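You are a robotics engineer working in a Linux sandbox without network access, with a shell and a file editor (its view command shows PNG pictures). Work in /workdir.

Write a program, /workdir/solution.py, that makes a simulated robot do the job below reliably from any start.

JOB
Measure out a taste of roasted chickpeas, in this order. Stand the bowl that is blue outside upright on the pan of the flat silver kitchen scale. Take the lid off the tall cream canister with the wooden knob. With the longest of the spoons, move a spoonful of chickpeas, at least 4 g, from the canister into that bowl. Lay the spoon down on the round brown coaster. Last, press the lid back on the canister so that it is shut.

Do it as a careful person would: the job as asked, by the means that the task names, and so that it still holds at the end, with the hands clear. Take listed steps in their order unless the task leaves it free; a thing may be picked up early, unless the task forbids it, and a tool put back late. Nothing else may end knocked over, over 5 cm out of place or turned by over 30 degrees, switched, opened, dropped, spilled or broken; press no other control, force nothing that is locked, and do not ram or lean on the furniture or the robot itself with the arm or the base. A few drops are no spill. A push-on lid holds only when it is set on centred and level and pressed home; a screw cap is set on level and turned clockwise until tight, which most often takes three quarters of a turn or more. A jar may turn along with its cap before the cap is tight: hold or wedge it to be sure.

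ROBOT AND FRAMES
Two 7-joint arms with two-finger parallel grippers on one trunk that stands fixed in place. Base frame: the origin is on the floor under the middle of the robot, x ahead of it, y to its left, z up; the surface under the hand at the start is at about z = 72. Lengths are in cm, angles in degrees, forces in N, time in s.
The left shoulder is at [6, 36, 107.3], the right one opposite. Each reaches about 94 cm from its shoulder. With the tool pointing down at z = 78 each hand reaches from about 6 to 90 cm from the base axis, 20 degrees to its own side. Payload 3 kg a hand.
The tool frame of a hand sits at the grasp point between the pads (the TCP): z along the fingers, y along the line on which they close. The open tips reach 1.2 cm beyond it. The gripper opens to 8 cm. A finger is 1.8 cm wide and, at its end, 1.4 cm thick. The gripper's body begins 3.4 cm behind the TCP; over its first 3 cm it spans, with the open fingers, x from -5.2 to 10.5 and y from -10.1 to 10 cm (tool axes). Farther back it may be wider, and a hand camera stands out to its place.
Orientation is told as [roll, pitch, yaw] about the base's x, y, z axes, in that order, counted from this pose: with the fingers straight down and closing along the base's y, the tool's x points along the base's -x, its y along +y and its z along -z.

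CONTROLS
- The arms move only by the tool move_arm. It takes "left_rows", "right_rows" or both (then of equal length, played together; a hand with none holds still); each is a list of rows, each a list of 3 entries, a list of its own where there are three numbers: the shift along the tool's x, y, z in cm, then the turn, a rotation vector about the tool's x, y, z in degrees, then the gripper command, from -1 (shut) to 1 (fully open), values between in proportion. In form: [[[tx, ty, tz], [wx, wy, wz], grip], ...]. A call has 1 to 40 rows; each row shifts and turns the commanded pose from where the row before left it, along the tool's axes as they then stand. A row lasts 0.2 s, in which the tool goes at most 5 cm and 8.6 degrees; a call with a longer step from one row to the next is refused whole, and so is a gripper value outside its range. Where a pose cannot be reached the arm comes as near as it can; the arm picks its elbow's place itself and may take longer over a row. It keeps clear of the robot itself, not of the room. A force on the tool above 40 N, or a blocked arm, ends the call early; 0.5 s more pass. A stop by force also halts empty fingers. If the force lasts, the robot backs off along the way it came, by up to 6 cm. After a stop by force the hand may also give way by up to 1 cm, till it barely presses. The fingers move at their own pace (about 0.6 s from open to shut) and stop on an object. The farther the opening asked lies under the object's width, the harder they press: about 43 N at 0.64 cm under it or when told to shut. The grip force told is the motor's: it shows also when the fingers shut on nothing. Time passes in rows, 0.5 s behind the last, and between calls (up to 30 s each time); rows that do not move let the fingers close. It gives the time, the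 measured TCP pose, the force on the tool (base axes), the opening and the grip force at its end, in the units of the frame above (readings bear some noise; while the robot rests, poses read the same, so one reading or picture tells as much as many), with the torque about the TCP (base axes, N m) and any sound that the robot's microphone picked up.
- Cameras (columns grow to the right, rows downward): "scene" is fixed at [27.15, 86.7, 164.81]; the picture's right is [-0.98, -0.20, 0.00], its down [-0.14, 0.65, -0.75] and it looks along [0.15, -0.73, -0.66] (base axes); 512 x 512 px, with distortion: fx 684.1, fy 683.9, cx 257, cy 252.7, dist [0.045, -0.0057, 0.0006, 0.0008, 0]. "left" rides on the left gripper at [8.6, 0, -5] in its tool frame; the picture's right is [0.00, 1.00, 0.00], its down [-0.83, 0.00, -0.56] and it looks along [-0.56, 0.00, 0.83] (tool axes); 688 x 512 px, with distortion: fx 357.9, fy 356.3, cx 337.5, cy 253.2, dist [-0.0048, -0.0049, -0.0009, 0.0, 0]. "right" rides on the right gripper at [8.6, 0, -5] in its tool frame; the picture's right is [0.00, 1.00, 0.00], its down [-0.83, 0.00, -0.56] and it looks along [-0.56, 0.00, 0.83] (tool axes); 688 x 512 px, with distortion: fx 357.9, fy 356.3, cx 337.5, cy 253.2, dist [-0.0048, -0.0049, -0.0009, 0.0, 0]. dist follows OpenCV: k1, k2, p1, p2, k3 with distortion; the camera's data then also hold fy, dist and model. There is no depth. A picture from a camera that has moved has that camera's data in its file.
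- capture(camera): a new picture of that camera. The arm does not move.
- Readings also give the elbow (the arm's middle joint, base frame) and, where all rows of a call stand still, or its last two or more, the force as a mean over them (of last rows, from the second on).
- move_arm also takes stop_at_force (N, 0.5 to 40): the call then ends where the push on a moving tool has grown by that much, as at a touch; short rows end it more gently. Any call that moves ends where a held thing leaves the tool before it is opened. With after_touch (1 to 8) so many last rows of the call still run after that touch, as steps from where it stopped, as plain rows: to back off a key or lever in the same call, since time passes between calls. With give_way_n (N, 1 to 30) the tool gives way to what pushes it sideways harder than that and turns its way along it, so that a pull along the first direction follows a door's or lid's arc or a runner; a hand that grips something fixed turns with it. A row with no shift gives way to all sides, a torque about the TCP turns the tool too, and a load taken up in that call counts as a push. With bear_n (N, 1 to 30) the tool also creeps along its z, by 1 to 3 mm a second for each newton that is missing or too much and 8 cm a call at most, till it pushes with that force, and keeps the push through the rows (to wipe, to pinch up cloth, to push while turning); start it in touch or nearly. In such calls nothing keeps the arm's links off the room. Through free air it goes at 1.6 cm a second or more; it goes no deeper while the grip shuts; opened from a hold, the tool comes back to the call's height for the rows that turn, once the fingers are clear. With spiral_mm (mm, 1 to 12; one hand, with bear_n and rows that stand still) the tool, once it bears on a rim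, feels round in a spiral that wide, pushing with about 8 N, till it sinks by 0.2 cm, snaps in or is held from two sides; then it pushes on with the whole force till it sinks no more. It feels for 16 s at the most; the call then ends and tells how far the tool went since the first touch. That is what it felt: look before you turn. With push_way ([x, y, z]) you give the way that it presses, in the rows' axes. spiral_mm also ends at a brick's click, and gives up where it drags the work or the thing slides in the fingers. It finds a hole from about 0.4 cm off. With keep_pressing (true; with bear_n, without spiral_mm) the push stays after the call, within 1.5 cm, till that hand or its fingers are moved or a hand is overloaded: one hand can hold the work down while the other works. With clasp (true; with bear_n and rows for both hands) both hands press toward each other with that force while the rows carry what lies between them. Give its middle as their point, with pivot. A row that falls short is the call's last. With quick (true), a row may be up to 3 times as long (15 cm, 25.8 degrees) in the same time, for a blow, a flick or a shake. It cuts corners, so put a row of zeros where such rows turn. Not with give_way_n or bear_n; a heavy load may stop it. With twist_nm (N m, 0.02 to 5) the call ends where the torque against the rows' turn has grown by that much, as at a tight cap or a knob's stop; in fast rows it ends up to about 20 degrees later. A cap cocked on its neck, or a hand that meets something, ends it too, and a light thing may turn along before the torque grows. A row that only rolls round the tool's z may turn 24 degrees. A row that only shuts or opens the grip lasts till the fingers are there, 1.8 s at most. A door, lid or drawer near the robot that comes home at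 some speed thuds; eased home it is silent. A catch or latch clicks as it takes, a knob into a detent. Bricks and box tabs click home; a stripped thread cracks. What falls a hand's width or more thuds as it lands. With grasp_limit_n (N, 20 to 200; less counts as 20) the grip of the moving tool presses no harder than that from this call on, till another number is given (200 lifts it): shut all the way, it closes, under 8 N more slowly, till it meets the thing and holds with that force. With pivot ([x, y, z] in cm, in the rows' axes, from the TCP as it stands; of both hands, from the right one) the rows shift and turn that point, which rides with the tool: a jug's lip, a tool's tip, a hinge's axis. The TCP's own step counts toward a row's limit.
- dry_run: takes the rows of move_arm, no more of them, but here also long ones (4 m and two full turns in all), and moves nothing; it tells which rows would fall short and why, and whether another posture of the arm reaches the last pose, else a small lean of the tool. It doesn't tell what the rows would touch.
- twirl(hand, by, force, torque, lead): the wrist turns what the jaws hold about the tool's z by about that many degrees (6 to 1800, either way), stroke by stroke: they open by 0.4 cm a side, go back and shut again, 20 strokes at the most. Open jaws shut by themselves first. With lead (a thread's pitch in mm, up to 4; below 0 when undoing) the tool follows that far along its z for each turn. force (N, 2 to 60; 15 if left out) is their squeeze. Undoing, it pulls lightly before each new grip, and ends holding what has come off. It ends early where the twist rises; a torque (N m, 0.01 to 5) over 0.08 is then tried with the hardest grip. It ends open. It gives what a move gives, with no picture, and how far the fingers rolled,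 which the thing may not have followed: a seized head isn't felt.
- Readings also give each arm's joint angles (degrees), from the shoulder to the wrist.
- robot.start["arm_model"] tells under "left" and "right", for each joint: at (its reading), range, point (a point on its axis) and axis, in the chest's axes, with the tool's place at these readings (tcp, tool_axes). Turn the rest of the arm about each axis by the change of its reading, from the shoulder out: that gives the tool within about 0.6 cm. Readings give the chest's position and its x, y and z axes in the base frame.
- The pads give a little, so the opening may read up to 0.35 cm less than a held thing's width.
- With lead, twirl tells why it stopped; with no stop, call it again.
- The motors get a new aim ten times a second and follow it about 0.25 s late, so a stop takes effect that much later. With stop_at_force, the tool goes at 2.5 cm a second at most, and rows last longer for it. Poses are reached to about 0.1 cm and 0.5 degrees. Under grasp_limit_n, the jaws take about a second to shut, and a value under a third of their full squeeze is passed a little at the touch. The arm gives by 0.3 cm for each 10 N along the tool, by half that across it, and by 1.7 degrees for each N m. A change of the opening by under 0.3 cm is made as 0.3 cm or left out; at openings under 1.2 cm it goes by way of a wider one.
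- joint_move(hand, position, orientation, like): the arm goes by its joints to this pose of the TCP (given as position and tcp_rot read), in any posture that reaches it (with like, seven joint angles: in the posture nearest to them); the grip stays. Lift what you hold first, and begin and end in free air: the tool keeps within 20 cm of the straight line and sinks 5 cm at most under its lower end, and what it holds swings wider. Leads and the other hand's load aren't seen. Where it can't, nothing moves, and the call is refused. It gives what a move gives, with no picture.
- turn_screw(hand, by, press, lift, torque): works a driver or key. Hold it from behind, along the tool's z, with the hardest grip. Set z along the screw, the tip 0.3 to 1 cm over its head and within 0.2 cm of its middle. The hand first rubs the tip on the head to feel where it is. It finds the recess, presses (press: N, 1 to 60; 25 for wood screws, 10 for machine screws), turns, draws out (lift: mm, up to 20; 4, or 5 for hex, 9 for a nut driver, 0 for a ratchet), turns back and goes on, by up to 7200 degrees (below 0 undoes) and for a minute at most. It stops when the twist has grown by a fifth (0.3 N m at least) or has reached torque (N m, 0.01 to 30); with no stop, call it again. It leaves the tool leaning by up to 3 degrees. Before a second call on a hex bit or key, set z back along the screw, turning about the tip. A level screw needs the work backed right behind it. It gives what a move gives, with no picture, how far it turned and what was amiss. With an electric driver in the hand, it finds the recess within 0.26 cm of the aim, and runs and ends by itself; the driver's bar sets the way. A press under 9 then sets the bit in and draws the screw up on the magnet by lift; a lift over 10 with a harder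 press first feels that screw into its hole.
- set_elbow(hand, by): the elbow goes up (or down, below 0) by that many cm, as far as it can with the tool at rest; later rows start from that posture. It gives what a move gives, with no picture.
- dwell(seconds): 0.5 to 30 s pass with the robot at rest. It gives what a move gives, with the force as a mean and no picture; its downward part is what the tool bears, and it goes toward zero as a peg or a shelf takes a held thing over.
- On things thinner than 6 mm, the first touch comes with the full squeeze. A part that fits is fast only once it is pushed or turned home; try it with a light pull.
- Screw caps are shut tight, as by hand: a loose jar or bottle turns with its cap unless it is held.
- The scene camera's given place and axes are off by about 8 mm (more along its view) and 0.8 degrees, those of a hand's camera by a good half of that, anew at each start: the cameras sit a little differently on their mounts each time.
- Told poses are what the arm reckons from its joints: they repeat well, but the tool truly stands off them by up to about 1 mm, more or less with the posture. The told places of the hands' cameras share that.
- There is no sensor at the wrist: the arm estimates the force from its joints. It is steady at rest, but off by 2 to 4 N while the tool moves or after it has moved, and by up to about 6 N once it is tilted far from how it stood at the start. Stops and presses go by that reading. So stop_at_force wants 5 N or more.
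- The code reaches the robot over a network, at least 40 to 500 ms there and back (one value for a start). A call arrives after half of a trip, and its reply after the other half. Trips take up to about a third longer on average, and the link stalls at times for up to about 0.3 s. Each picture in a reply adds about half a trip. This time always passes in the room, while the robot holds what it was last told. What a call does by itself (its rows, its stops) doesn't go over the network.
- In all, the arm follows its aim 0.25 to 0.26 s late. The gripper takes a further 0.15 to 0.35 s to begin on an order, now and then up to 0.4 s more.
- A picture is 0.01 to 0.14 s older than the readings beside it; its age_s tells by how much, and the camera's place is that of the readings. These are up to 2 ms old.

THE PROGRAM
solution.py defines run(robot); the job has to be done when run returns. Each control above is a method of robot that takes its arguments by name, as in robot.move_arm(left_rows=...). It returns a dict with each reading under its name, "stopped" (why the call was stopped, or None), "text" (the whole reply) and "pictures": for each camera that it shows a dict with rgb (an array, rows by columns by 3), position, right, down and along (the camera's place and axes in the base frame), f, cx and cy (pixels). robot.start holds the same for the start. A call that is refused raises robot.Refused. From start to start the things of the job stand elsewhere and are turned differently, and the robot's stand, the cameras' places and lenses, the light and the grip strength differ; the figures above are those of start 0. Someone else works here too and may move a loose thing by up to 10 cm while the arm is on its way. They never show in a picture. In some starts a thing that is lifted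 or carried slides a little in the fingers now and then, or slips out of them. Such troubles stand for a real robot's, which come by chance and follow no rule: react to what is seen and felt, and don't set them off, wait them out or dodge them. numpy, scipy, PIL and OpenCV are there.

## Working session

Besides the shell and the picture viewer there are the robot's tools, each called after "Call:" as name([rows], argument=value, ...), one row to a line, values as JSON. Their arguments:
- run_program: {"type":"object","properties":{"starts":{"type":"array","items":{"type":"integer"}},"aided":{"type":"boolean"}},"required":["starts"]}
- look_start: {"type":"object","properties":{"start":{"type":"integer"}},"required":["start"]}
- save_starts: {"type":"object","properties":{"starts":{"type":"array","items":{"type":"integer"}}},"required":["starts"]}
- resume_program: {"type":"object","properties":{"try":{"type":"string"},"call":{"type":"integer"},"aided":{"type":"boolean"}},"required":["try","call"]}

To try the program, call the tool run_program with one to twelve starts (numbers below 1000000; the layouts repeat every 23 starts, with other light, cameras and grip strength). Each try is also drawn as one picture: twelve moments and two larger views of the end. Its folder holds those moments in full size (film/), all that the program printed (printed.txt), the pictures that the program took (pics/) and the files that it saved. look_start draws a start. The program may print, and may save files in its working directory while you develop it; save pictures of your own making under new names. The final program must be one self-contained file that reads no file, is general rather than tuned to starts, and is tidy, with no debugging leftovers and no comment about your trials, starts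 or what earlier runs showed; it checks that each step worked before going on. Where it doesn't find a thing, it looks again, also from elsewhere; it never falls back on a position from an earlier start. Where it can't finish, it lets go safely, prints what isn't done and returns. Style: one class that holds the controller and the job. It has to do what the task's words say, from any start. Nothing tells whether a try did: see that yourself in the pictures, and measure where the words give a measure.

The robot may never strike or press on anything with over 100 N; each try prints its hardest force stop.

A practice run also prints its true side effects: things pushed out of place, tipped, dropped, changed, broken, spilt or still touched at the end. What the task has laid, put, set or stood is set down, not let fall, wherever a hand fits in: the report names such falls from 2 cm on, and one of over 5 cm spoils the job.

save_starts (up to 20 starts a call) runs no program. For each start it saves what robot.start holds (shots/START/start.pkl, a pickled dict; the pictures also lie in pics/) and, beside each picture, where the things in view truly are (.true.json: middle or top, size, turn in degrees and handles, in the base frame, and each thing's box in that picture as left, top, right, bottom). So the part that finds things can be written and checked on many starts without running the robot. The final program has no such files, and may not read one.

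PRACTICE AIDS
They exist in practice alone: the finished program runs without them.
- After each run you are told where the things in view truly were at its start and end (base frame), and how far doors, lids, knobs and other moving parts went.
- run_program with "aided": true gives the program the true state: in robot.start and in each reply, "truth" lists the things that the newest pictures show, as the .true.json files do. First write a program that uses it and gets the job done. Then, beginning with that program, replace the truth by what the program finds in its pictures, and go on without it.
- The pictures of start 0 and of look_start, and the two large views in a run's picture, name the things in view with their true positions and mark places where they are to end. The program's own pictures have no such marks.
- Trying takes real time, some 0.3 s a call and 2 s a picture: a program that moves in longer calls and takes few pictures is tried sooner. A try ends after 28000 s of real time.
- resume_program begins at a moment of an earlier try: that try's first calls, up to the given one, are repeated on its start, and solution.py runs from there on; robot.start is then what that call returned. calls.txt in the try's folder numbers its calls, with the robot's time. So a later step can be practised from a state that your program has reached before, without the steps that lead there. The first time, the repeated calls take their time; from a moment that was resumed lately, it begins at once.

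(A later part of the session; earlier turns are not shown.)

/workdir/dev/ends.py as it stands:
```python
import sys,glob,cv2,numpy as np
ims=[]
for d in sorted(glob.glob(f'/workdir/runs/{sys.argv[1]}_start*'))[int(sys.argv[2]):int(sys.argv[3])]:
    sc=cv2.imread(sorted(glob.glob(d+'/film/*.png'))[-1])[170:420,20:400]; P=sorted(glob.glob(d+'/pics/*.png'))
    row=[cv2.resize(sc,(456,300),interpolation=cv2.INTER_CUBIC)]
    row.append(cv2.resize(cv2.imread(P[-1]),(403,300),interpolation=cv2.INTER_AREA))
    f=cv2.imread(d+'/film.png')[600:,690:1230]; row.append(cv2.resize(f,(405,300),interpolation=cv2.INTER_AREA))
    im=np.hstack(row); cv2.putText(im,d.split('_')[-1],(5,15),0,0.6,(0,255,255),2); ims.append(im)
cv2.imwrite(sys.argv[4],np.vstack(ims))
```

```bash
cd /workdir; cat > solution.py <<'E'
def run(robot):
    s = robot.start
    print([s.get(k) for k in ("left_position", "left_wrist_force", "right_position", "right_wrist_force", "heard", "stopped")])
E
```

```text
(no output)
```

Call:
resume_program(try="059_start187", call=132)

```text
start 187: the program ran to its end; ended at 266 s after 0 calls; force stops 1, the hardest at 40 N; side effects: chickpea canister/cap is still touched; picture: runs/061_start187/film.png
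truly, at the start (base frame, cm): rinsing bowl middle [41.6, 25.0, 75.4], turned -88.0 degrees; kitchen scale pan top [50.8, -16.0, 73.8], turned -90.0 degrees; chickpea canister middle [69.9, 0.7, 78.7], turned -59.0 degrees; spoon middle [48.3, 6.2, 72.9], turned -64.0 degrees; coaster middle [90.6, 12.2, 72.3], turned -1.0 degrees; kitchen scale middle [49.0, -16.0, 72.9], turned -90.0 degrees; kitchen scale tare button middle [40.4, -21.5, 73.9], slid to -0.0 (shut 0.0, open 0.2); lid middle [69.9, 0.7, 86.3], turned -59.0 degrees; saucer middle [67.5, -25.5, 72.9], turned -90.0 degrees; teaspoon middle [78.0, -26.0, 72.7], turned 93.0 degrees; saucer middle [67.5, -42.0, 72.9], turned -90.0 degrees; teaspoon middle [82.0, -26.0, 72.7], turned 86.0 degrees; mug middle [71.4, 43.2, 84.4], turned -114.0 degrees; milk jug middle [88.0, -35.0, 77.0], turned 60.0 degrees; mug middle [78.3, 42.5, 84.4], turned -128.0 degrees
truly, at the end (base frame, cm): rinsing bowl middle [50.9, -15.9, 77.2], turned 166.0 degrees; kitchen scale pan top [50.8, -16.0, 73.8], turned -90.0 degrees; chickpea canister middle [70.4, 0.6, 78.7], turned -59.0 degrees; spoon middle [88.4, 12.9, 73.2], turned -17.0 degrees; coaster middle [90.6, 11.9, 72.3], turned 0.0 degrees; lid middle [70.4, 0.7, 86.2], turned -44.0 degrees; teaspoon middle [78.0, -26.0, 72.7], turned 93.0 degrees; saucer middle [67.5, -25.5, 72.9], turned -90.0 degrees; kitchen scale middle [49.0, -16.0, 72.9], turned -90.0 degrees; teaspoon middle [82.0, -26.0, 72.7], turned 86.0 degrees; sugar bowl lid middle [95.0, -22.5, 79.6], turned -90.0 degrees; sugar bowl middle [95.0, -22.5, 75.2], turned -90.0 degrees; kitchen scale tare button middle [40.4, -21.5, 73.9], slid to -0.0 (shut 0.0, open 0.2); milk jug middle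 [88.0, -35.0, 77.0], turned 60.0 degrees; mesh napkin holder middle [107.0, -20.0, 76.9], turned -90.0 degrees; mug middle [78.3, 42.5, 84.4], turned -128.0 degrees
truly, parts that move: kitchen scale tare button slides from 0 (shut) to 2 (open) mm: -0 at the start, -0 to -0 on the way, -0 at the end
[[70.42, 0.56, 88.0], [-1.0, 2.2, 1.0], [31.91, -51.86, 114.91], [0.0, 0.6, 0.6], None, 'stopped in row 6 (left hand): the force on the tool passed its limit at 40 N (the readings are from after the stop); the commanded pose is now the measured one']
```

Call:
resume_program(try="059_start188", call=156)

```text
start 188: the program ran to its end; ended at 290 s after 0 calls; force stops 1, the hardest at 40 N; side effects: chickpea canister/cap is still touched; picture: runs/062_start188/film.png
truly, at the start (base frame, cm): rinsing bowl middle [51.8, 9.2, 75.4], turned -4.0 degrees; kitchen scale pan top [55.8, -26.0, 73.8], turned -90.0 degrees; chickpea canister middle [78.2, -12.6, 78.7], turned 170.0 degrees; spoon middle [50.6, -9.4, 72.9], turned 22.0 degrees; coaster middle [86.9, 9.1, 72.3], turned 16.0 degrees; kitchen scale tare button middle [45.4, -31.5, 73.9], slid to -0.0 (shut 0.0, open 0.2); kitchen scale middle [54.0, -26.0, 72.9], turned -90.0 degrees; mug middle [76.4, 33.2, 84.4], turned -114.0 degrees; lid middle [78.2, -12.6, 86.3], turned 170.0 degrees; saucer middle [72.5, -35.5, 72.9], turned -90.0 degrees; mug middle [83.3, 32.5, 84.4], turned -128.0 degrees; saucer middle [72.5, -52.0, 72.9], turned -90.0 degrees; teaspoon middle [83.0, -36.0, 72.7], turned 93.0 degrees
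truly, at the end (base frame, cm): rinsing bowl middle [55.9, -27.8, 77.2], turned 13.0 degrees; kitchen scale pan top [55.8, -26.0, 73.8], turned -90.0 degrees; chickpea canister middle [78.1, -12.6, 78.8], turned 170.0 degrees; spoon middle [84.6, 9.2, 73.2], turned -1.0 degrees; coaster middle [87.0, 9.2, 72.3], turned 15.0 degrees; lid middle [78.1, -12.6, 86.3], turned -175.0 degrees; teaspoon middle [83.0, -36.0, 72.7], turned 93.0 degrees; teaspoon middle [87.0, -36.0, 72.7], turned 86.0 degrees; saucer middle [72.5, -35.5, 72.9], turned -90.0 degrees; sugar bowl lid middle [100.0, -32.5, 79.6], turned -90.0 degrees; kitchen scale middle [54.0, -26.0, 72.9], turned -90.0 degrees; sugar bowl middle [100.0, -32.5, 75.2], turned -90.0 degrees; milk jug middle [93.0, -45.0, 77.0], turned 60.0 degrees; mesh napkin holder middle [112.0, -30.0, 76.9], turned -90.0 degrees; saucer middle [72.5, -52.0, 72.9], turned -90.0 degrees
truly, parts that move: kitchen scale tare button slides from 0 (shut) to 2 (open) mm: -0 at the start, -0 to -0 on the way, -0 at the end
[[31.91, 51.79, 115.24], [0.1, -2.8, -0.6], [78.07, -12.64, 88.15], [-0.5, 4.6, -1.4], 'snap', "stopped in row 22 (right hand): the force on the tool changed by as much as was asked; the commanded pose now lies on the row's line, as far along as the tool got"]
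```

```bash
cd /workdir; cat > solution.py <<'E'
def run(robot):
    s = robot.start
    print([s.get(h + k) for h in ("left", "right") for k in ("_position", "_wrist_force", "_gripper_width")], s.get("heard"), s["stopped"])
E
```

```text
(no output)
```

Call:
resume_program(try="059_start188", call=17)

```text
start 188: the program ran to its end; ended at 37 s after 0 calls; force stops 0; side effects: rinsing bowl is still touched; picture: runs/063_start188/film.png
truly, at the start (base frame, cm): rinsing bowl middle [51.8, 9.2, 75.4], turned -4.0 degrees; kitchen scale pan top [55.8, -26.0, 73.8], turned -90.0 degrees; chickpea canister middle [78.2, -12.6, 78.7], turned 170.0 degrees; spoon middle [50.6, -9.4, 72.9], turned 22.0 degrees; coaster middle [86.9, 9.1, 72.3], turned 16.0 degrees; kitchen scale tare button middle [45.4, -31.5, 73.9], slid to -0.0 (shut 0.0, open 0.2); kitchen scale middle [54.0, -26.0, 72.9], turned -90.0 degrees; mug middle [76.4, 33.2, 84.4], turned -114.0 degrees; lid middle [78.2, -12.6, 86.3], turned 170.0 degrees; saucer middle [72.5, -35.5, 72.9], turned -90.0 degrees; mug middle [83.3, 32.5, 84.4], turned -128.0 degrees; saucer middle [72.5, -52.0, 72.9], turned -90.0 degrees; teaspoon middle [83.0, -36.0, 72.7], turned 93.0 degrees
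truly, at the end (base frame, cm): rinsing bowl middle [51.9, 9.0, 75.4], turned -1.0 degrees; kitchen scale pan top [55.8, -26.0, 73.8], turned -90.0 degrees; chickpea canister middle [78.2, -12.6, 78.7], turned 170.0 degrees; spoon middle [50.6, -9.4, 72.9], turned 22.0 degrees; coaster middle [86.9, 9.1, 72.3], turned 16.0 degrees; mug middle [76.4, 33.2, 84.4], turned -114.0 degrees; lid middle [78.2, -12.6, 86.3], turned 170.0 degrees; mug middle [83.3, 32.5, 84.4], turned -128.0 degrees; paper napkin middle [77.5, 44.9, 80.9], its own corners [[70.6, 51.6, 83.3], [70.4, 38.1, 83.1], [85.4, 38.1, 80.6], [85.4, 51.7, 80.6]], 100% lying open; paper napkin middle [77.5, 44.9, 81.2], its own corners [[70.7, 51.6, 83.7], [70.4, 38.1, 83.4], [85.4, 38.1, 80.8], [85.4, 51.7, 80.8]], 100% lying open; paper napkin middle [77.5, 45.0, 81.0], its own corners [[70.7, 51.7, 83.5], [70.4, 38.1, 83.2], [85.4, 38.2, 80.7], [85.4, 51.8, 80.7]], 98% lying open; kitchen scale middle [54.0, -26.0, 72.9], turned -90.0 degrees; tea cup middle [92.2, 33.1, 83.6], turned -97.0 degrees; serving tray middle [90.0, 40.0, 82.0], turned -90.0 degrees; low stool middle [92.2, 40.5, 76.0], turned -97.0 degrees
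truly, parts that move: kitchen scale tare button slides from 0 (shut) to 2 (open) mm: -0 at the start, -0 to -0 on the way, -0 at the end
[[57.79, 12.72, 78.06], [-1.8, -2.4, 4.6], 0.43, [31.86, -51.85, 115.01], [-0.1, 2.4, -0.9], 8.0] None None
```

Call:
resume_program(try="059_start188", call=65)

```text
start 188: the program ran to its end; ended at 108 s after 0 calls; force stops 0; side effects: chickpea canister/cap is still touched; picture: runs/064_start188/film.png
truly, at the start (base frame, cm): rinsing bowl middle [51.8, 9.2, 75.4], turned -4.0 degrees; kitchen scale pan top [55.8, -26.0, 73.8], turned -90.0 degrees; chickpea canister middle [78.2, -12.6, 78.7], turned 170.0 degrees; spoon middle [50.6, -9.4, 72.9], turned 22.0 degrees; coaster middle [86.9, 9.1, 72.3], turned 16.0 degrees; kitchen scale tare button middle [45.4, -31.5, 73.9], slid to -0.0 (shut 0.0, open 0.2); kitchen scale middle [54.0, -26.0, 72.9], turned -90.0 degrees; mug middle [76.4, 33.2, 84.4], turned -114.0 degrees; lid middle [78.2, -12.6, 86.3], turned 170.0 degrees; saucer middle [72.5, -35.5, 72.9], turned -90.0 degrees; mug middle [83.3, 32.5, 84.4], turned -128.0 degrees; saucer middle [72.5, -52.0, 72.9], turned -90.0 degrees; teaspoon middle [83.0, -36.0, 72.7], turned 93.0 degrees
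truly, at the end (base frame, cm): rinsing bowl middle [55.9, -27.8, 77.2], turned 13.0 degrees; kitchen scale pan top [55.8, -26.0, 73.8], turned -90.0 degrees; chickpea canister middle [78.1, -12.5, 78.7], turned 170.0 degrees; coaster middle [86.9, 9.1, 72.3], turned 16.0 degrees; lid middle [78.1, -12.5, 86.3], turned 170.0 degrees; teaspoon middle [83.0, -36.0, 72.7], turned 93.0 degrees; teaspoon middle [87.0, -36.0, 72.7], turned 86.0 degrees; saucer middle [72.5, -35.5, 72.9], turned -90.0 degrees; kitchen scale middle [54.0, -26.0, 72.9], turned -90.0 degrees; kitchen scale tare button middle [45.4, -31.5, 73.9], slid to -0.0 (shut 0.0, open 0.2); saucer middle [72.5, -52.0, 72.9], turned -90.0 degrees
truly, parts that move: kitchen scale tare button slides from 0 (shut) to 2 (open) mm: -0 at the start, -0 to -0 on the way, -0 at the end
[[32.05, 51.97, 115.08], [0.3, -2.6, 0.4], 3.45, [78.08, -12.59, 88.0], [-0.5, 3.1, -0.4], 1.94] pop None
```

```bash
cd /workdir; wc -l solution.py /tmp/final_059.py; cat src/*.py | cmp - /tmp/final_059.py && echo "src == final_059"; ls runs | tail -4; cat solution.py
```

```text
    3 solution.py
 1459 /tmp/final_059.py
 1462 total
src == final_059
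061_start187
062_start188
063_start188
064_start188
def run(robot):
    s = robot.start
    print([s.get(h + k) for h in ("left", "right") for k in ("_position", "_wrist_force", "_gripper_width")], s.get("heard"), s["stopped"])
```

Call:
resume_program(try="059_start188", call=115)

```text
start 188: the program ran to its end; ended at 211 s after 0 calls; force stops 0; side effects: none; picture: runs/065_start188/film.png
truly, at the start (base frame, cm): rinsing bowl middle [51.8, 9.2, 75.4], turned -4.0 degrees; kitchen scale pan top [55.8, -26.0, 73.8], turned -90.0 degrees; chickpea canister middle [78.2, -12.6, 78.7], turned 170.0 degrees; spoon middle [50.6, -9.4, 72.9], turned 22.0 degrees; coaster middle [86.9, 9.1, 72.3], turned 16.0 degrees; kitchen scale tare button middle [45.4, -31.5, 73.9], slid to -0.0 (shut 0.0, open 0.2); kitchen scale middle [54.0, -26.0, 72.9], turned -90.0 degrees; mug middle [76.4, 33.2, 84.4], turned -114.0 degrees; lid middle [78.2, -12.6, 86.3], turned 170.0 degrees; saucer middle [72.5, -35.5, 72.9], turned -90.0 degrees; mug middle [83.3, 32.5, 84.4], turned -128.0 degrees; saucer middle [72.5, -52.0, 72.9], turned -90.0 degrees; teaspoon middle [83.0, -36.0, 72.7], turned 93.0 degrees
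truly, at the end (base frame, cm): rinsing bowl middle [55.9, -27.8, 77.2], turned 13.0 degrees; kitchen scale pan top [55.8, -26.0, 73.8], turned -90.0 degrees; chickpea canister middle [78.1, -12.5, 78.7], turned 170.0 degrees; spoon middle [46.5, -0.4, 72.9], turned 89.0 degrees; coaster middle [86.9, 9.1, 72.3], turned 16.0 degrees; lid middle [63.4, 6.7, 74.2], turned -160.0 degrees; kitchen scale middle [54.0, -26.0, 72.9], turned -90.0 degrees; saucer middle [72.5, -35.5, 72.9], turned -90.0 degrees
truly, parts that move: kitchen scale tare button slides from 0 (shut) to 2 (open) mm: -0 at the start, -0 to -0 on the way, -0 at the end
[[32.05, 51.97, 115.08], [0.7, -3.1, -0.7], 3.45, [46.52, -2.05, 73.77], [-0.4, 1.6, 0.1], 2.64] None None
```

```bash
cd /workdir; cp solution.py /tmp/stub.py; cp /tmp/final_059.py solution.py; grep -h "passed its limit" runs/*/log.txt | cut -c1-220 | tail -20; grep -l "passed its limit" runs/*/log.txt | tr '\n' ' '
```

```text
[111 167s]  mv l 10 {'stop_at_force': 5} [34.44, -2.59, 73.23] d=0.43/0.4 F [-0.3, -0.8, 1.5] w 2.57 q [47, 32, 5, 137, -12, 12, 57] tw=48  row 10 (left hand): the force on the tool passed its limit at 40 N (th
[123 212s]  mv r 8 {'bear_n': 20} [73.87, -5.38, 87.98] d=0.10/0.2 F [0.3, 0.1, 0.1] w 1.95 q [-126, -57, 135, 75, 41, 63, -114] tw=95 pop row 5 (right hand): the force on the tool passed its limit at 40 N (th
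[123 198s]  mv l 11  [80.65, 12.97, 82.58] d=5.74/0.6 F [0.7, -0.5, -0.8] w 0.95 q [17, 51, 3, 86, -114, 33, -46] tw=-46  row 11 (left hand): the force on the tool passed its limit at 40 N (th
[123 198s] ERROR the left hand stopped short: stopped in row 11 (left hand): the force on the tool passed its limit at 40 N (the readings are from after the stop); the commanded pose is now the measured one ['rest_spoon:
[344 712s]  mv l 14 {'stop_at_force': 7.0} [56.69, -2.98, 82.06] d=5.76/0.3 F [1.8, -0.7, -0.2] w 2.58 q [42, 36, -5, 107, 5, 38, 81] tw=84  row 4 (left hand): the force on the tool passed its limit at 40 N (the
[385 760s]  mv l 14 {'stop_at_force': 7.0} [56.73, -2.96, 82.03] d=5.73/0.2 F [0.0, -0.6, 0.9] w 2.58 q [43, 36, -6, 107, 6, 38, 81] tw=84  row 4 (left hand): the force on the tool passed its limit at 40 N (the
[107 177s]  mv l 15  [44.09, 0.4, 76.48] d=0.28/1.7 F [-0.2, -1.5, 1.1] w 0.96 q [40, 39, 8, 143, -163, 83, -3] tw=2  row 15 (left hand): the force on the tool passed its limit at 40 N (th
[107 177s] ERROR the left hand stopped short: stopped in row 15 (left hand): the force on the tool passed its limit at 40 N (the readings are from after the stop); the commanded pose is now the measured one ['rest_spoon:
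[109 180s]  mv l 1  [44.3, 0.36, 76.58] d=0.22/0.5 F [0.2, -1.8, 0.5] w 0.96 q [40, 39, 8, 143, -163, 84, -2] tw=3  row 1 (left hand): the force on the tool passed its limit at 40 N (the
[109 180s] ERROR the left hand stopped short: stopped in row 1 (left hand): the force on the tool passed its limit at 40 N (the readings are from after the stop); the commanded pose is now the measured one ['rest_spoon:1
[111 182s]  mv l 1  [44.42, 0.28, 76.57] d=0.23/0.5 F [-0.8, -2.1, 0.7] w 0.96 q [40, 39, 8, 142, -163, 84, -2] tw=3  row 1 (left hand): the force on the tool passed its limit at 40 N (the
[111 182s] ERROR the left hand stopped short: stopped in row 1 (left hand): the force on the tool passed its limit at 40 N (the readings are from after the stop); the commanded pose is now the measured one ['rest_spoon:1
[113 185s]  mv l 1  [44.34, 0.42, 76.56] d=0.21/0.5 F [-0.9, -0.6, 1.7] w 0.96 q [40, 39, 8, 143, -163, 84, -2] tw=3  row 1 (left hand): the force on the tool passed its limit at 40 N (the
[113 185s] ERROR the left hand stopped short: stopped in row 1 (left hand): the force on the tool passed its limit at 40 N (the readings are from after the stop); the commanded pose is now the measured one ['rest_spoon:1
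[115 188s]  mv l 1  [44.38, 0.3, 76.6] d=0.25/0.5 F [-0.2, -1.9, 1.2] w 0.96 q [41, 39, 7, 142, -164, 84, -2] tw=3  row 1 (left hand): the force on the tool passed its limit at 40 N (the
[115 188s] ERROR the left hand stopped short: stopped in row 1 (left hand): the force on the tool passed its limit at 40 N (the readings are from after the stop); the commanded pose is now the measured one ['rest_spoon:1
[117 190s]  mv l 1  [44.33, 0.37, 76.57] d=0.21/0.4 F [-0.6, -1.7, 0.1] w 0.96 q [41, 39, 7, 143, -164, 85, -2] tw=3  row 1 (left hand): the force on the tool passed its limit at 40 N (the
[117 190s] ERROR the left hand stopped short: stopped in row 1 (left hand): the force on the tool passed its limit at 40 N (the readings are from after the stop); the commanded pose is now the measured one ['rest_spoon:1
[132 227s]  mv l 8 {'bear_n': 30} [67.87, 10.28, 87.94] d=0.29/0.6 F [-0.5, 0.4, 0.6] w 1.94 q [19, 34, 4, 99, -3, 47, 54] tw=53  row 6 (left hand): the force on the tool passed its limit at 40 N (the
[169 264s]  mv r 8 {'bear_n': 30} [69.55, -7.81, 88.08] d=0.21/0.6 F [1.3, 0.9, -0.6] w 1.91 q [-121, -48, 136, 90, 38, 57, -146] tw=126  row 5 (right hand): the force on the tool passed its limit at 40 N (th
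runs/012_start60/log.txt runs/012_start63/log.txt runs/015_start48/log.txt runs/021_start70/log.txt runs/025_start116/log.txt runs/037_start126/log.txt runs/051_start153/log.txt 
```

```bash
cd /workdir; cp /tmp/stub.py solution.py
```

```text
(no output)
```

Call:
resume_program(try="059_start188", call=136)

```text
start 188: the program ran to its end; ended at 250 s after 0 calls; force stops 1, the hardest at 40 N; side effects: none; picture: runs/066_start188/film.png
truly, at the start (base frame, cm): rinsing bowl middle [51.8, 9.2, 75.4], turned -4.0 degrees; kitchen scale pan top [55.8, -26.0, 73.8], turned -90.0 degrees; chickpea canister middle [78.2, -12.6, 78.7], turned 170.0 degrees; spoon middle [50.6, -9.4, 72.9], turned 22.0 degrees; coaster middle [86.9, 9.1, 72.3], turned 16.0 degrees; kitchen scale tare button middle [45.4, -31.5, 73.9], slid to -0.0 (shut 0.0, open 0.2); kitchen scale middle [54.0, -26.0, 72.9], turned -90.0 degrees; mug middle [76.4, 33.2, 84.4], turned -114.0 degrees; lid middle [78.2, -12.6, 86.3], turned 170.0 degrees; saucer middle [72.5, -35.5, 72.9], turned -90.0 degrees; mug middle [83.3, 32.5, 84.4], turned -128.0 degrees; saucer middle [72.5, -52.0, 72.9], turned -90.0 degrees; teaspoon middle [83.0, -36.0, 72.7], turned 93.0 degrees
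truly, at the end (base frame, cm): rinsing bowl middle [55.9, -27.8, 77.2], turned 13.0 degrees; kitchen scale pan top [55.8, -26.0, 73.8], turned -90.0 degrees; chickpea canister middle [78.1, -12.5, 78.7], turned 170.0 degrees; spoon middle [84.6, 9.2, 73.2], turned -1.0 degrees; coaster middle [87.0, 9.2, 72.3], turned 15.0 degrees; lid middle [63.4, 6.7, 74.2], turned -160.0 degrees; mug middle [83.3, 32.5, 84.4], turned -128.0 degrees; mug middle [76.4, 33.2, 84.4], turned -114.0 degrees; tea cup middle [92.2, 33.1, 83.6], turned -97.0 degrees; tea cup middle [99.7, 32.4, 83.6], turned -92.0 degrees; serving tray middle [90.0, 40.0, 82.0], turned -90.0 degrees; low stool middle [92.2, 40.5, 76.0], turned -97.0 degrees; paper napkin middle [77.5, 44.9, 81.2], its own corners [[70.7, 51.6, 83.7], [70.4, 38.1, 83.4], [85.4, 38.1, 80.8], [85.4, 51.7, 80.8]], 100% lying open; paper napkin middle [77.5, 45.0, 81.0], its own corners [[70.7, 51.7, 83.5], [70.4, 38.1, 83.2], [85.4, 38.2, 80.7], [85.4, 51.8, 80.7]], 98% lying open; mixture packet middle [93.3, 47.0, 82.8], turned 178.0 degrees; zip bag middle [99.5, 46.1, 83.2]
truly, parts that move: kitchen scale tare button slides from 0 (shut) to 2 (open) mm: -0 at the start, -0 to -0 on the way, -0 at the end
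[[82.57, 9.26, 74.1], [1.1, -2.7, 2.0], 1.19, [31.91, -51.95, 115.09], [-0.3, 1.2, -2.8], 2.64] None stopped in row 1 (left hand): the force on the tool passed its limit at 40 N (the readings are from after the stop); the commanded pose is now the measured one
```

```bash
cd /workdir; cp /tmp/final_059.py solution.py
```

```text
(no output)
```

```bash
cd /workdir; cmp solution.py /tmp/final_059.py && echo same
```

```text
same
```

Call:
run_program(starts=[193,194,195,196,197,198,199,200,201,202,203])

```text
start 193: the program ran to its end; ended at 244 s after 143 calls; force stops 0; side effects: none; picture: runs/067_start193/film.png
truly, at the start (base frame, cm): rinsing bowl middle [42.4, 15.5, 75.4], turned -62.0 degrees; kitchen scale pan top [45.8, -21.0, 73.8], turned -90.0 degrees; chickpea canister middle [66.6, -11.8, 78.7], turned 169.0 degrees; spoon middle [44.2, -2.3, 72.9], turned -13.0 degrees; coaster middle [74.8, 14.4, 72.3], turned -76.0 degrees; mug middle [66.4, 38.2, 84.4], turned -114.0 degrees; mug middle [73.3, 37.5, 84.4], turned -128.0 degrees; lid middle [66.6, -11.8, 86.3], turned 169.0 degrees; paper napkin middle [67.5, 49.9, 81.2], its own corners [[60.7, 56.6, 83.7], [60.4, 43.0, 83.4], [75.4, 43.1, 80.8], [75.4, 56.7, 80.8]], 100% lying open; paper napkin middle [67.5, 49.9, 81.0], its own corners [[60.7, 56.7, 83.5], [60.4, 43.1, 83.2], [75.4, 43.2, 80.7], [75.4, 56.8, 80.7]], 98% lying open; paper napkin middle [67.5, 49.9, 80.9], its own corners [[60.6, 56.6, 83.3], [60.4, 43.1, 83.1], [75.4, 43.1, 80.6], [75.4, 56.7, 80.6]], 100% lying open; paper napkin middle [67.5, 49.9, 80.8], its own corners [[60.6, 56.7, 83.2], [60.4, 43.1, 82.9], [75.4, 43.2, 80.5], [75.4, 56.8, 80.5]], 97% lying open; tea cup middle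 [82.2, 38.1, 83.6], turned -97.0 degrees; saucer middle [62.5, -30.5, 72.9], turned -90.0 degrees; serving tray middle [80.0, 45.0, 82.0], turned -90.0 degrees; kitchen scale middle [44.0, -21.0, 72.9], turned -90.0 degrees
truly, at the end (base frame, cm): rinsing bowl middle [45.8, -22.2, 77.2], turned -137.0 degrees; kitchen scale pan top [45.8, -21.0, 73.8], turned -90.0 degrees; chickpea canister middle [66.8, -11.9, 78.7], turned 168.0 degrees; spoon middle [72.2, 13.9, 73.2], turned 14.0 degrees; coaster middle [74.8, 14.4, 72.3], turned -76.0 degrees
truly, parts that move: kitchen scale tare button slides from 0 (shut) to 2 (open) mm: -0 at the start, -0 to -0 on the way, -0 at the end
Done, with 12 g of chickpeas in the bowl.

start 194: the program ran to its end; ended at 298 s after 143 calls; force stops 0; side effects: none; picture: runs/067_start194/film.png
truly, at the start (base frame, cm): rinsing bowl middle [43.0, 21.8, 75.4], turned 91.0 degrees; kitchen scale pan top [45.8, -21.0, 73.8], turned -90.0 degrees; chickpea canister middle [58.6, -2.3, 78.7], turned 170.0 degrees; spoon middle [36.5, 6.0, 72.9], turned -166.0 degrees; coaster middle [84.8, 11.7, 72.3], turned -11.0 degrees; lid middle [58.6, -2.3, 86.3], turned 170.0 degrees; mug middle [66.4, 38.2, 84.4], turned -114.0 degrees; mug middle [73.3, 37.5, 84.4], turned -128.0 degrees; kitchen scale middle [44.0, -21.0, 72.9], turned -90.0 degrees; saucer middle [62.5, -30.5, 72.9], turned -90.0 degrees; paper napkin middle [67.5, 49.9, 81.2], its own corners [[60.7, 56.6, 83.7], [60.4, 43.1, 83.4], [75.4, 43.1, 80.8], [75.4, 56.7, 80.8]], 100% lying open; paper napkin middle [67.5, 50.0, 81.0], its own corners [[60.7, 56.7, 83.5], [60.4, 43.1, 83.2], [75.4, 43.2, 80.7], [75.4, 56.8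, 80.7]], 98% lying open; paper napkin middle [67.5, 49.9, 80.9], its own corners [[60.6, 56.6, 83.3], [60.4, 43.1, 83.1], [75.4, 43.1, 80.6], [75.4, 56.7, 80.6]], 100% lying open; teaspoon middle [73.0, -31.0, 72.7], turned 93.0 degrees; kitchen scale tare button middle [35.4, -26.5, 73.9], slid to -0.0 (shut 0.0, open 0.2); teaspoon middle [77.0, -31.0, 72.7], turned 86.0 degrees
truly, at the end (base frame, cm): rinsing bowl middle [45.9, -20.8, 77.2], turned -18.0 degrees; kitchen scale pan top [45.8, -21.0, 73.8], turned -90.0 degrees; chickpea canister middle [58.6, -2.2, 78.7], turned 170.0 degrees; spoon middle [82.4, 11.0, 73.2], turned 12.0 degrees; coaster middle [85.0, 11.3, 72.3], turned -11.0 degrees
truly, parts that move: kitchen scale tare button slides from 0 (shut) to 2 (open) mm: -0 at the start, -0 to -0 on the way, -0 at the end
Done, with 9 g of chickpeas in the bowl.

start 195: the program ran to its end; ended at 229 s after 141 calls; force stops 0; side effects: none; picture: runs/067_start195/film.png
truly, at the start (base frame, cm): rinsing bowl middle [38.4, 25.9, 75.4], turned -87.0 degrees; kitchen scale pan top [45.8, -16.0, 73.8], turned -90.0 degrees; chickpea canister middle [67.7, 10.1, 78.7], turned -160.0 degrees; spoon middle [36.9, 11.2, 72.9], turned -10.0 degrees; coaster middle [84.8, 9.6, 72.3], turned -64.0 degrees; lid middle [67.7, 10.1, 86.3], turned -160.0 degrees; kitchen scale middle [44.0, -16.0, 72.9], turned -90.0 degrees; mug middle [66.4, 43.2, 84.4], turned -114.0 degrees; saucer middle [62.5, -25.5, 72.9], turned -90.0 degrees; teaspoon middle [73.0, -26.0, 72.7], turned 93.0 degrees; kitchen scale tare button middle [35.4, -21.5, 73.9], slid to -0.0 (shut 0.0, open 0.2); mug middle [73.3, 42.5, 84.4], turned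 -128.0 degrees; teaspoon middle [77.0, -26.0, 72.7], turned 86.0 degrees; paper napkin middle [67.5, 54.9, 81.2], its own corners [[60.7, 61.6, 83.7], [60.4, 48.0, 83.4], [75.4, 48.1, 80.8], [75.4, 61.7, 80.8]], 100% lying open; paper napkin middle [67.5, 54.9, 81.0], its own corners [[60.7, 61.7, 83.5], [60.4, 48.1, 83.2], [75.4, 48.2, 80.7], [75.4, 61.8, 80.7]], 98% lying open; paper napkin middle [67.5, 54.9, 80.9], its own corners [[60.6, 61.6, 83.3], [60.4, 48.1, 83.1], [75.4, 48.1, 80.6], [75.4, 61.7, 80.6]], 100% lying open
truly, at the end (base frame, cm): rinsing bowl middle [46.5, -16.6, 77.2], turned -73.0 degrees; kitchen scale pan top [45.8, -16.0, 73.8], turned -90.0 degrees; chickpea canister middle [67.9, 10.2, 78.7], turned -160.0 degrees; spoon middle [84.5, 12.0, 73.2], turned -74.0 degrees; coaster middle [85.1, 9.7, 72.3], turned -64.0 degrees
truly, parts that move: kitchen scale tare button slides from 0 (shut) to 2 (open) mm: -0 at the start, -0 to -0 on the way, -0 at the end
Trouble: the bowl slipped out of the fingers.
Done, with 14 g of chickpeas in the bowl.

start 196: the program ran to its end; ended at 233 s after 142 calls; force stops 0; side effects: none; picture: runs/067_start196/film.png
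truly, at the start (base frame, cm): rinsing bowl middle [44.9, 22.8, 75.4], turned 14.0 degrees; kitchen scale pan top [45.8, -21.0, 73.8], turned -90.0 degrees; chickpea canister middle [65.9, -3.0, 78.7], turned -17.0 degrees; spoon middle [41.8, 5.2, 72.9], turned 7.0 degrees; coaster middle [83.2, 4.0, 72.3], turned 122.0 degrees; mug middle [66.4, 38.2, 84.4], turned -114.0 degrees; mug middle [73.3, 37.5, 84.4], turned -128.0 degrees; lid middle [65.9, -3.0, 86.3], turned -17.0 degrees; kitchen scale middle [44.0, -21.0, 72.9], turned -90.0 degrees; kitchen scale tare button middle [35.4, -26.5, 73.9], slid to -0.0 (shut 0.0, open 0.2); tea cup middle [82.2, 38.1, 83.6], turned -97.0 degrees; saucer middle [62.5, -30.5, 72.9], turned -90.0 degrees; paper napkin middle [67.5, 49.9, 81.2], its own corners [[60.7, 56.6, 83.7], [60.4, 43.0, 83.4], [75.4, 43.1, 80.8], [75.4, 56.7, 80.8]], 100% lying open; paper napkin middle [67.5, 49.9, 81.0], its own corners [[60.7, 56.7, 83.5], [60.4, 43.1, 83.2], [75.4, 43.2, 80.7], [75.4, 56.8, 80.7]], 98% lying open; paper napkin middle [67.5, 49.9, 80.9], its own corners [[60.6, 56.6, 83.3], [60.4, 43.1, 83.1], [75.4, 43.1, 80.6], [75.4, 56.7, 80.6]], 100% lying open; paper napkin middle [67.5, 49.9, 80.8], its own corners [[60.6, 56.7, 83.2], [60.4, 43.1, 82.9], [75.4, 43.2, 80.5], [75.4, 56.8, 80.5]], 97% lying open
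truly, at the end (base frame, cm): rinsing bowl middle [45.7, -21.0, 77.2], turned -44.0 degrees; kitchen scale pan top [45.8, -21.0, 73.8], turned -90.0 degrees; chickpea canister middle [65.7, -3.0, 78.7], turned -17.0 degrees; spoon middle [82.4, 6.4, 73.2], turned -74.0 degrees; coaster middle [83.4, 4.0, 72.3], turned 121.0 degrees
truly, parts that move: kitchen scale tare button slides from 0 (shut) to 2 (open) mm: -0 at the start, -0 to -0 on the way, -0 at the end
Done, with 12 g of chickpeas in the bowl.

start 197: the program ran to its end; ended at 252 s after 135 calls; force stops 0; side effects: none; picture: runs/067_start197/film.png
truly, at the start (base frame, cm): rinsing bowl middle [41.5, 9.8, 75.4], turned -85.0 degrees; kitchen scale pan top [50.8, -26.0, 73.8], turned -90.0 degrees; chickpea canister middle [73.6, -4.2, 78.7], turned 124.0 degrees; spoon middle [50.2, -9.2, 72.9], turned -25.0 degrees; coaster middle [74.2, 11.4, 72.3], turned 119.0 degrees; mug middle [71.4, 33.2, 84.4], turned -114.0 degrees; mug middle [78.3, 32.5, 84.4], turned -128.0 degrees; lid middle [73.6, -4.2, 86.3], turned 124.0 degrees; kitchen scale middle [49.0, -26.0, 72.9], turned -90.0 degrees; saucer middle [67.5, -35.5, 72.9], turned -90.0 degrees; kitchen scale tare button middle [40.4, -31.5, 73.9], slid to -0.0 (shut 0.0, open 0.2); paper napkin middle [72.5, 44.9, 81.2], its own corners [[65.7, 51.6, 83.7], [65.4, 38.0, 83.4], [80.4, 38.1, 80.8], [80.4, 51.7, 80.8]], 100% lying open; paper napkin middle [72.5, 44.9, 81.0], its own corners [[65.7, 51.7, 83.5], [65.4, 38.1, 83.2], [80.4, 38.2, 80.7], [80.4, 51.8, 80.7]], 98% lying open; paper napkin middle [72.5, 44.9, 80.9], its own corners [[65.6, 51.6, 83.3], [65.4, 38.1, 83.1], [80.4, 38.1, 80.6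], [80.4, 51.7, 80.6]], 100% lying open; teaspoon middle [78.0, -36.0, 72.7], turned 93.0 degrees; saucer middle [67.5, -52.0, 72.9], turned -90.0 degrees
truly, at the end (base frame, cm): rinsing bowl middle [50.7, -27.7, 77.2], turned -26.0 degrees; kitchen scale pan top [50.8, -26.0, 73.8], turned -90.0 degrees; chickpea canister middle [73.9, -4.3, 78.7], turned 124.0 degrees; spoon middle [71.9, 12.0, 73.2], turned -14.0 degrees; coaster middle [74.3, 11.4, 72.3], turned 119.0 degrees
truly, parts that move: kitchen scale tare button slides from 0 (shut) to 2 (open) mm: -0 at the start, -0 to -0 on the way, -0 at the end
Done, with 11 g of chickpeas in the bowl.

start 198: the program ran to its end; ended at 299 s after 181 calls; force stops 1, the hardest at 40 N; side effects: none; picture: runs/067_start198/film.png
truly, at the start (base frame, cm): rinsing bowl middle [38.1, 16.4, 75.4], turned -168.0 degrees; kitchen scale pan top [40.8, -21.0, 73.8], turned -90.0 degrees; chickpea canister middle [58.0, -12.5, 78.7], turned 171.0 degrees; spoon middle [35.0, -3.9, 72.9], turned 165.0 degrees; coaster middle [78.3, 6.1, 72.3], turned 158.0 degrees; lid middle [58.0, -12.5, 86.3], turned 171.0 degrees; mug middle [61.4, 38.2, 84.4], turned -114.0 degrees; mug middle [68.3, 37.5, 84.4], turned -128.0 degrees; tea cup middle [77.2, 38.1, 83.6], turned -97.0 degrees; saucer middle [57.5, -30.5, 72.9], turned -90.0 degrees; tea cup middle [84.7, 37.4, 83.6], turned -92.0 degrees; kitchen scale middle [39.0, -21.0, 72.9], turned -90.0 degrees; teaspoon middle [68.0, -31.0, 72.7], turned 93.0 degrees; serving tray middle [75.0, 45.0, 82.0], turned -90.0 degrees; teaspoon middle [72.0, -31.0, 72.7], turned 86.0 degrees; paper napkin middle [62.5, 49.9, 81.2],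 its own corners [[55.7, 56.6, 83.7], [55.4, 43.1, 83.4], [70.4, 43.1, 80.8], [70.4, 56.7, 80.8]], 100% lying open
truly, at the end (base frame, cm): rinsing bowl middle [40.8, -22.4, 77.2], turned 102.0 degrees; kitchen scale pan top [40.8, -21.0, 73.8], turned -90.0 degrees; chickpea canister middle [58.2, -12.5, 78.7], turned 172.0 degrees; spoon middle [76.0, 6.6, 73.2], turned -14.0 degrees; coaster middle [78.4, 6.1, 72.3], turned 158.0 degrees; mug middle [61.4, 38.2, 84.4], turned -114.0 degrees
truly, parts that move: kitchen scale tare button slides from 0 (shut) to 2 (open) mm: -0 at the start, -0 to -0 on the way, -0 at the end
Trouble: the spoon slipped out of the fingers.
Done, with 14 g of chickpeas in the bowl.

start 199: the program ran to its end; ended at 293 s after 153 calls; force stops 0; side effects: none; picture: runs/067_start199/film.png
truly, at the start (base frame, cm): rinsing bowl middle [43.3, 18.5, 75.4], turned -148.0 degrees; kitchen scale pan top [50.8, -21.0, 73.8], turned -90.0 degrees; chickpea canister middle [69.6, -7.9, 78.7], turned -62.0 degrees; spoon middle [40.2, 0.8, 72.9], turned -5.0 degrees; coaster middle [65.9, 14.6, 72.3], turned -7.0 degrees; mug middle [71.4, 38.2, 84.4], turned -114.0 degrees; mug middle [78.3, 37.5, 84.4], turned -128.0 degrees; lid middle [69.6, -7.9, 86.3], turned -62.0 degrees; kitchen scale middle [49.0, -21.0, 72.9], turned -90.0 degrees; kitchen scale tare button middle [40.4, -26.5, 73.9], slid to -0.0 (shut 0.0, open 0.2); paper napkin middle [72.5, 49.9, 81.2], its own corners [[65.7, 56.6, 83.7], [65.4, 43.0, 83.4], [80.4, 43.1, 80.8], [80.4, 56.7, 80.8]], 100% lying open; paper napkin middle [72.5, 49.9, 81.0], its own corners [[65.7, 56.7, 83.5], [65.4, 43.1, 83.2], [80.4, 43.2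, 80.7], [80.4, 56.8, 80.7]], 98% lying open; paper napkin middle [72.5, 49.9, 80.9], its own corners [[65.6, 56.6, 83.3], [65.4, 43.1, 83.1], [80.4, 43.1, 80.6], [80.4, 56.7, 80.6]], 100% lying open; saucer middle [67.5, -30.5, 72.9], turned -90.0 degrees; tea cup middle [87.2, 38.1, 83.6], turned -97.0 degrees; serving tray middle [85.0, 45.0, 82.0], turned -90.0 degrees
truly, at the end (base frame, cm): rinsing bowl middle [50.8, -20.8, 77.2], turned 155.0 degrees; kitchen scale pan top [50.8, -21.0, 73.8], turned -90.0 degrees; chickpea canister middle [69.7, -7.9, 78.7], turned -62.0 degrees; spoon middle [63.3, 15.5, 73.2], turned -17.0 degrees; coaster middle [66.0, 14.6, 72.3], turned -7.0 degrees
truly, parts that move: kitchen scale tare button slides from 0 (shut) to 2 (open) mm: -0 at the start, -0 to -0 on the way, -0 at the end
Trouble: the bowl slipped out of the fingers.
Done, with 10 g of chickpeas in the bowl.

start 200: the program ran to its end; ended at 240 s after 143 calls; force stops 0; side effects: none; picture: runs/067_start200/film.png
truly, at the start (base frame, cm): rinsing bowl middle [37.3, 21.0, 75.4], turned -106.0 degrees; kitchen scale pan top [45.8, -21.0, 73.8], turned -90.0 degrees; chickpea canister middle [59.5, -3.4, 78.7], turned -153.0 degrees; spoon middle [43.1, 1.3, 72.9], turned 54.0 degrees; coaster middle [85.0, 1.8, 72.3], turned 62.0 degrees; lid middle [59.5, -3.4, 86.3], turned -153.0 degrees; mug middle [66.4, 38.2, 84.4], turned -114.0 degrees; mug middle [73.3, 37.5, 84.4], turned -128.0 degrees; saucer middle [62.5, -30.5, 72.9], turned -90.0 degrees; teaspoon middle [73.0, -31.0, 72.7], turned 93.0 degrees; teaspoon middle [77.0, -31.0, 72.7], turned 86.0 degrees; sugar bowl lid middle [90.0, -27.5, 79.6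], turned -90.0 degrees; paper napkin middle [67.5, 49.9, 81.2], its own corners [[60.7, 56.6, 83.7], [60.4, 43.0, 83.4], [75.4, 43.1, 80.8], [75.4, 56.7, 80.8]], 100% lying open; paper napkin middle [67.5, 49.9, 81.0], its own corners [[60.7, 56.7, 83.5], [60.4, 43.1, 83.2], [75.4, 43.2, 80.7], [75.4, 56.8, 80.7]], 98% lying open; paper napkin middle [67.5, 49.9, 80.9], its own corners [[60.6, 56.6, 83.3], [60.4, 43.1, 83.1], [75.4, 43.1, 80.6], [75.4, 56.7, 80.6]], 100% lying open; paper napkin middle [67.5, 49.9, 80.8], its own corners [[60.6, 56.7, 83.2], [60.4, 43.1, 82.9], [75.4, 43.2, 80.5], [75.4, 56.8, 80.5]], 97% lying open
truly, at the end (base frame, cm): rinsing bowl middle [45.9, -22.4, 77.2], turned 151.0 degrees; kitchen scale pan top [45.8, -21.0, 73.8], turned -90.0 degrees; chickpea canister middle [59.4, -3.9, 78.7], turned -152.0 degrees; spoon middle [82.7, 2.4, 73.2], turned -16.0 degrees; coaster middle [85.1, 1.7, 72.3], turned 62.0 degrees
truly, parts that move: kitchen scale tare button slides from 0 (shut) to 2 (open) mm: -0 at the start, -0 to -0 on the way, -0 at the end
Trouble: something is in the way of the spoon.
Done, with 11 g of chickpeas in the bowl.

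start 201: the program ran to its end; ended at 234 s after 135 calls; force stops 0; side effects: none; picture: runs/067_start201/film.png
truly, at the start (base frame, cm): rinsing bowl middle [46.8, 12.9, 75.4], turned -48.0 degrees; kitchen scale pan top [50.8, -26.0, 73.8], turned -90.0 degrees; chickpea canister middle [73.8, -5.7, 78.7], turned 97.0 degrees; spoon middle [48.4, -3.8, 72.9], turned -167.0 degrees; coaster middle [70.6, 8.0, 72.3], turned 103.0 degrees; mug middle [71.4, 33.2, 84.4], turned -114.0 degrees; lid middle [73.8, -5.7, 86.3], turned 97.0 degrees; mug middle [78.3, 32.5, 84.4], turned -128.0 degrees; saucer middle [67.5, -35.5, 72.9], turned -90.0 degrees; kitchen scale middle [49.0, -26.0, 72.9], turned -90.0 degrees; teaspoon middle [78.0, -36.0, 72.7], turned 93.0 degrees; paper napkin middle [72.5, 44.9, 81.2], its own corners [[65.7, 51.6, 83.7], [65.4, 38.1, 83.4], [80.4, 38.1, 80.8], [80.4, 51.7, 80.8]], 100% lying open; paper napkin middle [72.5, 45.0, 81.0], its own corners [[65.7, 51.7, 83.5], [65.4, 38.1, 83.2], [80.4, 38.2, 80.7], [80.4, 51.8, 80.7]], 98% lying open; paper napkin middle [72.5, 44.9, 80.9], its own corners [[65.6, 51.6, 83.3], [65.4, 38.1, 83.1], [80.4, 38.1, 80.6], [80.4, 51.7, 80.6]], 100% lying open; teaspoon middle [82.0, -36.0, 72.7], turned 86.0 degrees; kitchen scale tare button middle [40.4, -31.5, 73.9], slid to -0.0 (shut 0.0, open 0.2)
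truly, at the end (base frame, cm): rinsing bowl middle [50.8, -26.3, 77.2], turned 10.0 degrees; kitchen scale pan top [50.8, -26.0, 73.8], turned -90.0 degrees; chickpea canister middle [73.9, -5.6, 78.7], turned 97.0 degrees; spoon middle [68.2, 8.5, 73.2], turned -15.0 degrees; coaster middle [70.5, 7.8, 72.3], turned 104.0 degrees
truly, parts that move: kitchen scale tare button slides from 0 (shut) to 2 (open) mm: -0 at the start, -0 to -0 on the way, -0 at the end
Done, with 7 g of chickpeas in the bowl.

start 202: the program ran to its end; ended at 342 s after 207 calls; force stops 0; side effects: none; picture: runs/067_start202/film.png
truly, at the start (base frame, cm): rinsing bowl middle [39.2, 11.1, 75.4], turned -63.0 degrees; kitchen scale pan top [50.8, -26.0, 73.8], turned -90.0 degrees; chickpea canister middle [62.8, -1.3, 78.7], turned -179.0 degrees; spoon middle [42.4, -5.8, 72.9], turned -158.0 degrees; coaster middle [77.9, -6.4, 72.3], turned 165.0 degrees; lid middle [62.8, -1.3, 86.3], turned -179.0 degrees; kitchen scale middle [49.0, -26.0, 72.9], turned -90.0 degrees; mug middle [71.4, 33.2, 84.4], turned -114.0 degrees; saucer middle [67.5, -35.5, 72.9], turned -90.0 degrees; kitchen scale tare button middle [40.4, -31.5, 73.9], slid to -0.0 (shut 0.0, open 0.2); mug middle [78.3, 32.5, 84.4], turned -128.0 degrees; teaspoon middle [78.0, -36.0, 72.7], turned 93.0 degrees; paper napkin middle [72.5, 44.9, 81.2], its own corners [[65.7, 51.6, 83.7], [65.4, 38.0, 83.4], [80.4, 38.1, 80.8], [80.4, 51.7, 80.8]], 100% lying open; paper napkin middle [72.5, 44.9, 81.0], its own corners [[65.7, 51.7, 83.5], [65.4, 38.1, 83.2], [80.4, 38.2, 80.7], [80.4, 51.8, 80.7]], 98% lying open; paper napkin middle [72.5, 44.9, 80.9], its own corners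 [[65.6, 51.6, 83.3], [65.4, 38.1, 83.1], [80.4, 38.1, 80.6], [80.4, 51.7, 80.6]], 100% lying open; paper napkin middle [72.5, 44.9, 80.8], its own corners [[65.6, 51.7, 83.2], [65.4, 38.1, 82.9], [80.4, 38.2, 80.5], [80.4, 51.8, 80.5]], 97% lying open
truly, at the end (base frame, cm): rinsing bowl middle [50.9, -26.1, 77.2], turned -100.0 degrees; kitchen scale pan top [50.8, -26.0, 73.8], turned -90.0 degrees; chickpea canister middle [62.8, -1.4, 78.7], turned -179.0 degrees; spoon middle [77.9, -9.2, 73.2], turned 89.0 degrees; coaster middle [77.9, -6.3, 72.3], turned 165.0 degrees
truly, parts that move: kitchen scale tare button slides from 0 (shut) to 2 (open) mm: -0 at the start, -0 to -0 on the way, -0 at the end
Trouble: the spoon slipped out of the fingers.
Trouble: the spoon slipped out of the fingers.
Done, with 8 g of chickpeas in the bowl.

start 203: the program ran to its end; ended at 246 s after 144 calls; force stops 0; side effects: none; picture: runs/067_start203/film.png
truly, at the start (base frame, cm): rinsing bowl middle [49.1, 17.9, 75.4], turned -178.0 degrees; kitchen scale pan top [50.8, -21.0, 73.8], turned -90.0 degrees; chickpea canister middle [73.4, 13.4, 78.7], turned 176.0 degrees; spoon middle [50.6, -1.8, 72.9], turned 28.0 degrees; coaster middle [78.6, -0.4, 72.3], turned -3.0 degrees; mug middle [71.4, 38.2, 84.4], turned -114.0 degrees; saucer middle [67.5, -30.5, 72.9], turned -90.0 degrees; kitchen scale middle [49.0, -21.0, 72.9], turned -90.0 degrees; lid middle [73.4, 13.4, 86.3], turned 176.0 degrees; mug middle [78.3, 37.5, 84.4], turned -128.0 degrees; teaspoon middle [78.0, -31.0, 72.7], turned 93.0 degrees; teaspoon middle [82.0, -31.0, 72.7], turned 86.0 degrees; paper napkin middle [72.5, 49.9, 81.2], its own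 corners [[65.7, 56.6, 83.7], [65.4, 43.0, 83.4], [80.4, 43.1, 80.8], [80.4, 56.7, 80.8]], 100% lying open; paper napkin middle [72.5, 49.9, 81.0], its own corners [[65.7, 56.7, 83.5], [65.4, 43.1, 83.2], [80.4, 43.2, 80.7], [80.4, 56.8, 80.7]], 98% lying open; paper napkin middle [72.5, 49.9, 80.9], its own corners [[65.6, 56.6, 83.3], [65.4, 43.1, 83.1], [80.4, 43.1, 80.6], [80.4, 56.7, 80.6]], 100% lying open; saucer middle [67.5, -47.0, 72.9], turned -90.0 degrees
truly, at the end (base frame, cm): rinsing bowl middle [50.8, -22.8, 77.2], turned 159.0 degrees; kitchen scale pan top [50.8, -21.0, 73.8], turned -90.0 degrees; chickpea canister middle [73.4, 13.5, 78.7], turned 176.0 degrees; spoon middle [76.5, -1.8, 73.2], turned 30.0 degrees; coaster middle [78.6, -0.5, 72.3], turned -4.0 degrees
truly, parts that move: kitchen scale tare button slides from 0 (shut) to 2 (open) mm: -0 at the start, -0 to -0 on the way, -0 at the end
Trouble: the bowl slipped out of the fingers.
Done, with 7 g of chickpeas in the bowl.
```

```bash
cd /workdir/dev; python3 ends.py 067 0 4 m0.png; python3 ends.py 067 4 8 m1.png; python3 ends.py 067 8 12 m2.png; awk '{t=$2; printf "%s:%s(%.1f) ", $1, substr($4,1,1), t-p; p=t}' ../runs/067_start198/calls.txt | cut -c560-
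```

```text
1) 58:c(0.2) 59:m(4.7) 60:c(0.2) 61:m(2.8) 62:m(1.6) 63:m(2.7) 64:c(0.1) 65:d(0.3) 66:m(2.0) 67:c(0.2) 68:m(5.2) 69:c(0.2) 70:m(1.0) 71:m(3.7) 72:c(0.1) 73:m(3.9) 74:m(0.9) 75:m(1.6) 76:c(0.2) 77:m(1.4) 78:m(1.7) 79:m(1.8) 80:c(0.1) 81:d(0.3) 82:m(1.7) 83:c(0.1) 84:d(0.3) 85:m(2.4) 86:c(0.2) 87:m(2.5) 88:c(0.1) 89:m(1.0) 90:m(3.6) 91:c(0.2) 92:m(1.7) 93:m(2.3) 94:m(1.2) 95:m(1.3) 96:m(1.6) 97:c(0.2) 98:m(6.5) 99:m(0.9) 100:m(1.7) 101:c(0.1) 102:m(1.6) 103:c(0.2) 104:m(4.0) 105:c(0.1) 106:m(4.1) 107:m(1.7) 108:m(2.8) 109:c(0.2) 110:d(0.2) 111:m(1.7) 112:c(0.1) 113:d(0.3) 114:m(1.7) 115:c(0.1) 116:m(5.1) 117:m(5.5) 118:c(0.1) 119:m(1.0) 120:m(3.6) 121:c(0.2) 122:m(3.8) 123:m(0.8) 124:m(1.7) 125:c(0.1) 126:m(1.6) 127:c(0.2) 128:d(1.3) 129:m(6.4) 130:c(0.2) 131:c(1.1) 132:m(1.1) 133:m(2.8) 134:m(3.7) 135:m(3.6) 136:m(7.1) 137:d(0.2) 138:m(5.9) 139:c(0.1) 140:m(1.0) 141:m(7.2) 142:m(1.5) 143:m(1.2) 144:m(1.3) 145:d(0.2) 146:m(3.9) 147:c(0.1) 148:d(0.3) 149:m(3.6) 150:c(0.2) 151:d(0.4) 152:m(7.3) 153:c(0.1) 154:c(1.0) 155:m(0.9) 156:m(3.9) 157:m(1.6) 158:m(2.6) 159:c(0.2) 160:c(0.2) 161:m(2.4) 162:c(0.1) 163:m(1.0) 164:m(3.6) 165:c(0.2) 166:m(3.3) 167:m(1.7) 168:c(0.1) 169:m(2.2) 170:c(0.1) 171:d(0.4) 172:m(4.1) 173:c(0.2) 174:c(0.3) 175:m(1.0) 176:m(4.9) 177:m(1.7) 178:m(1.7) 179:m(2.6) 180:c(0.2) 181:m(4.2) 
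```

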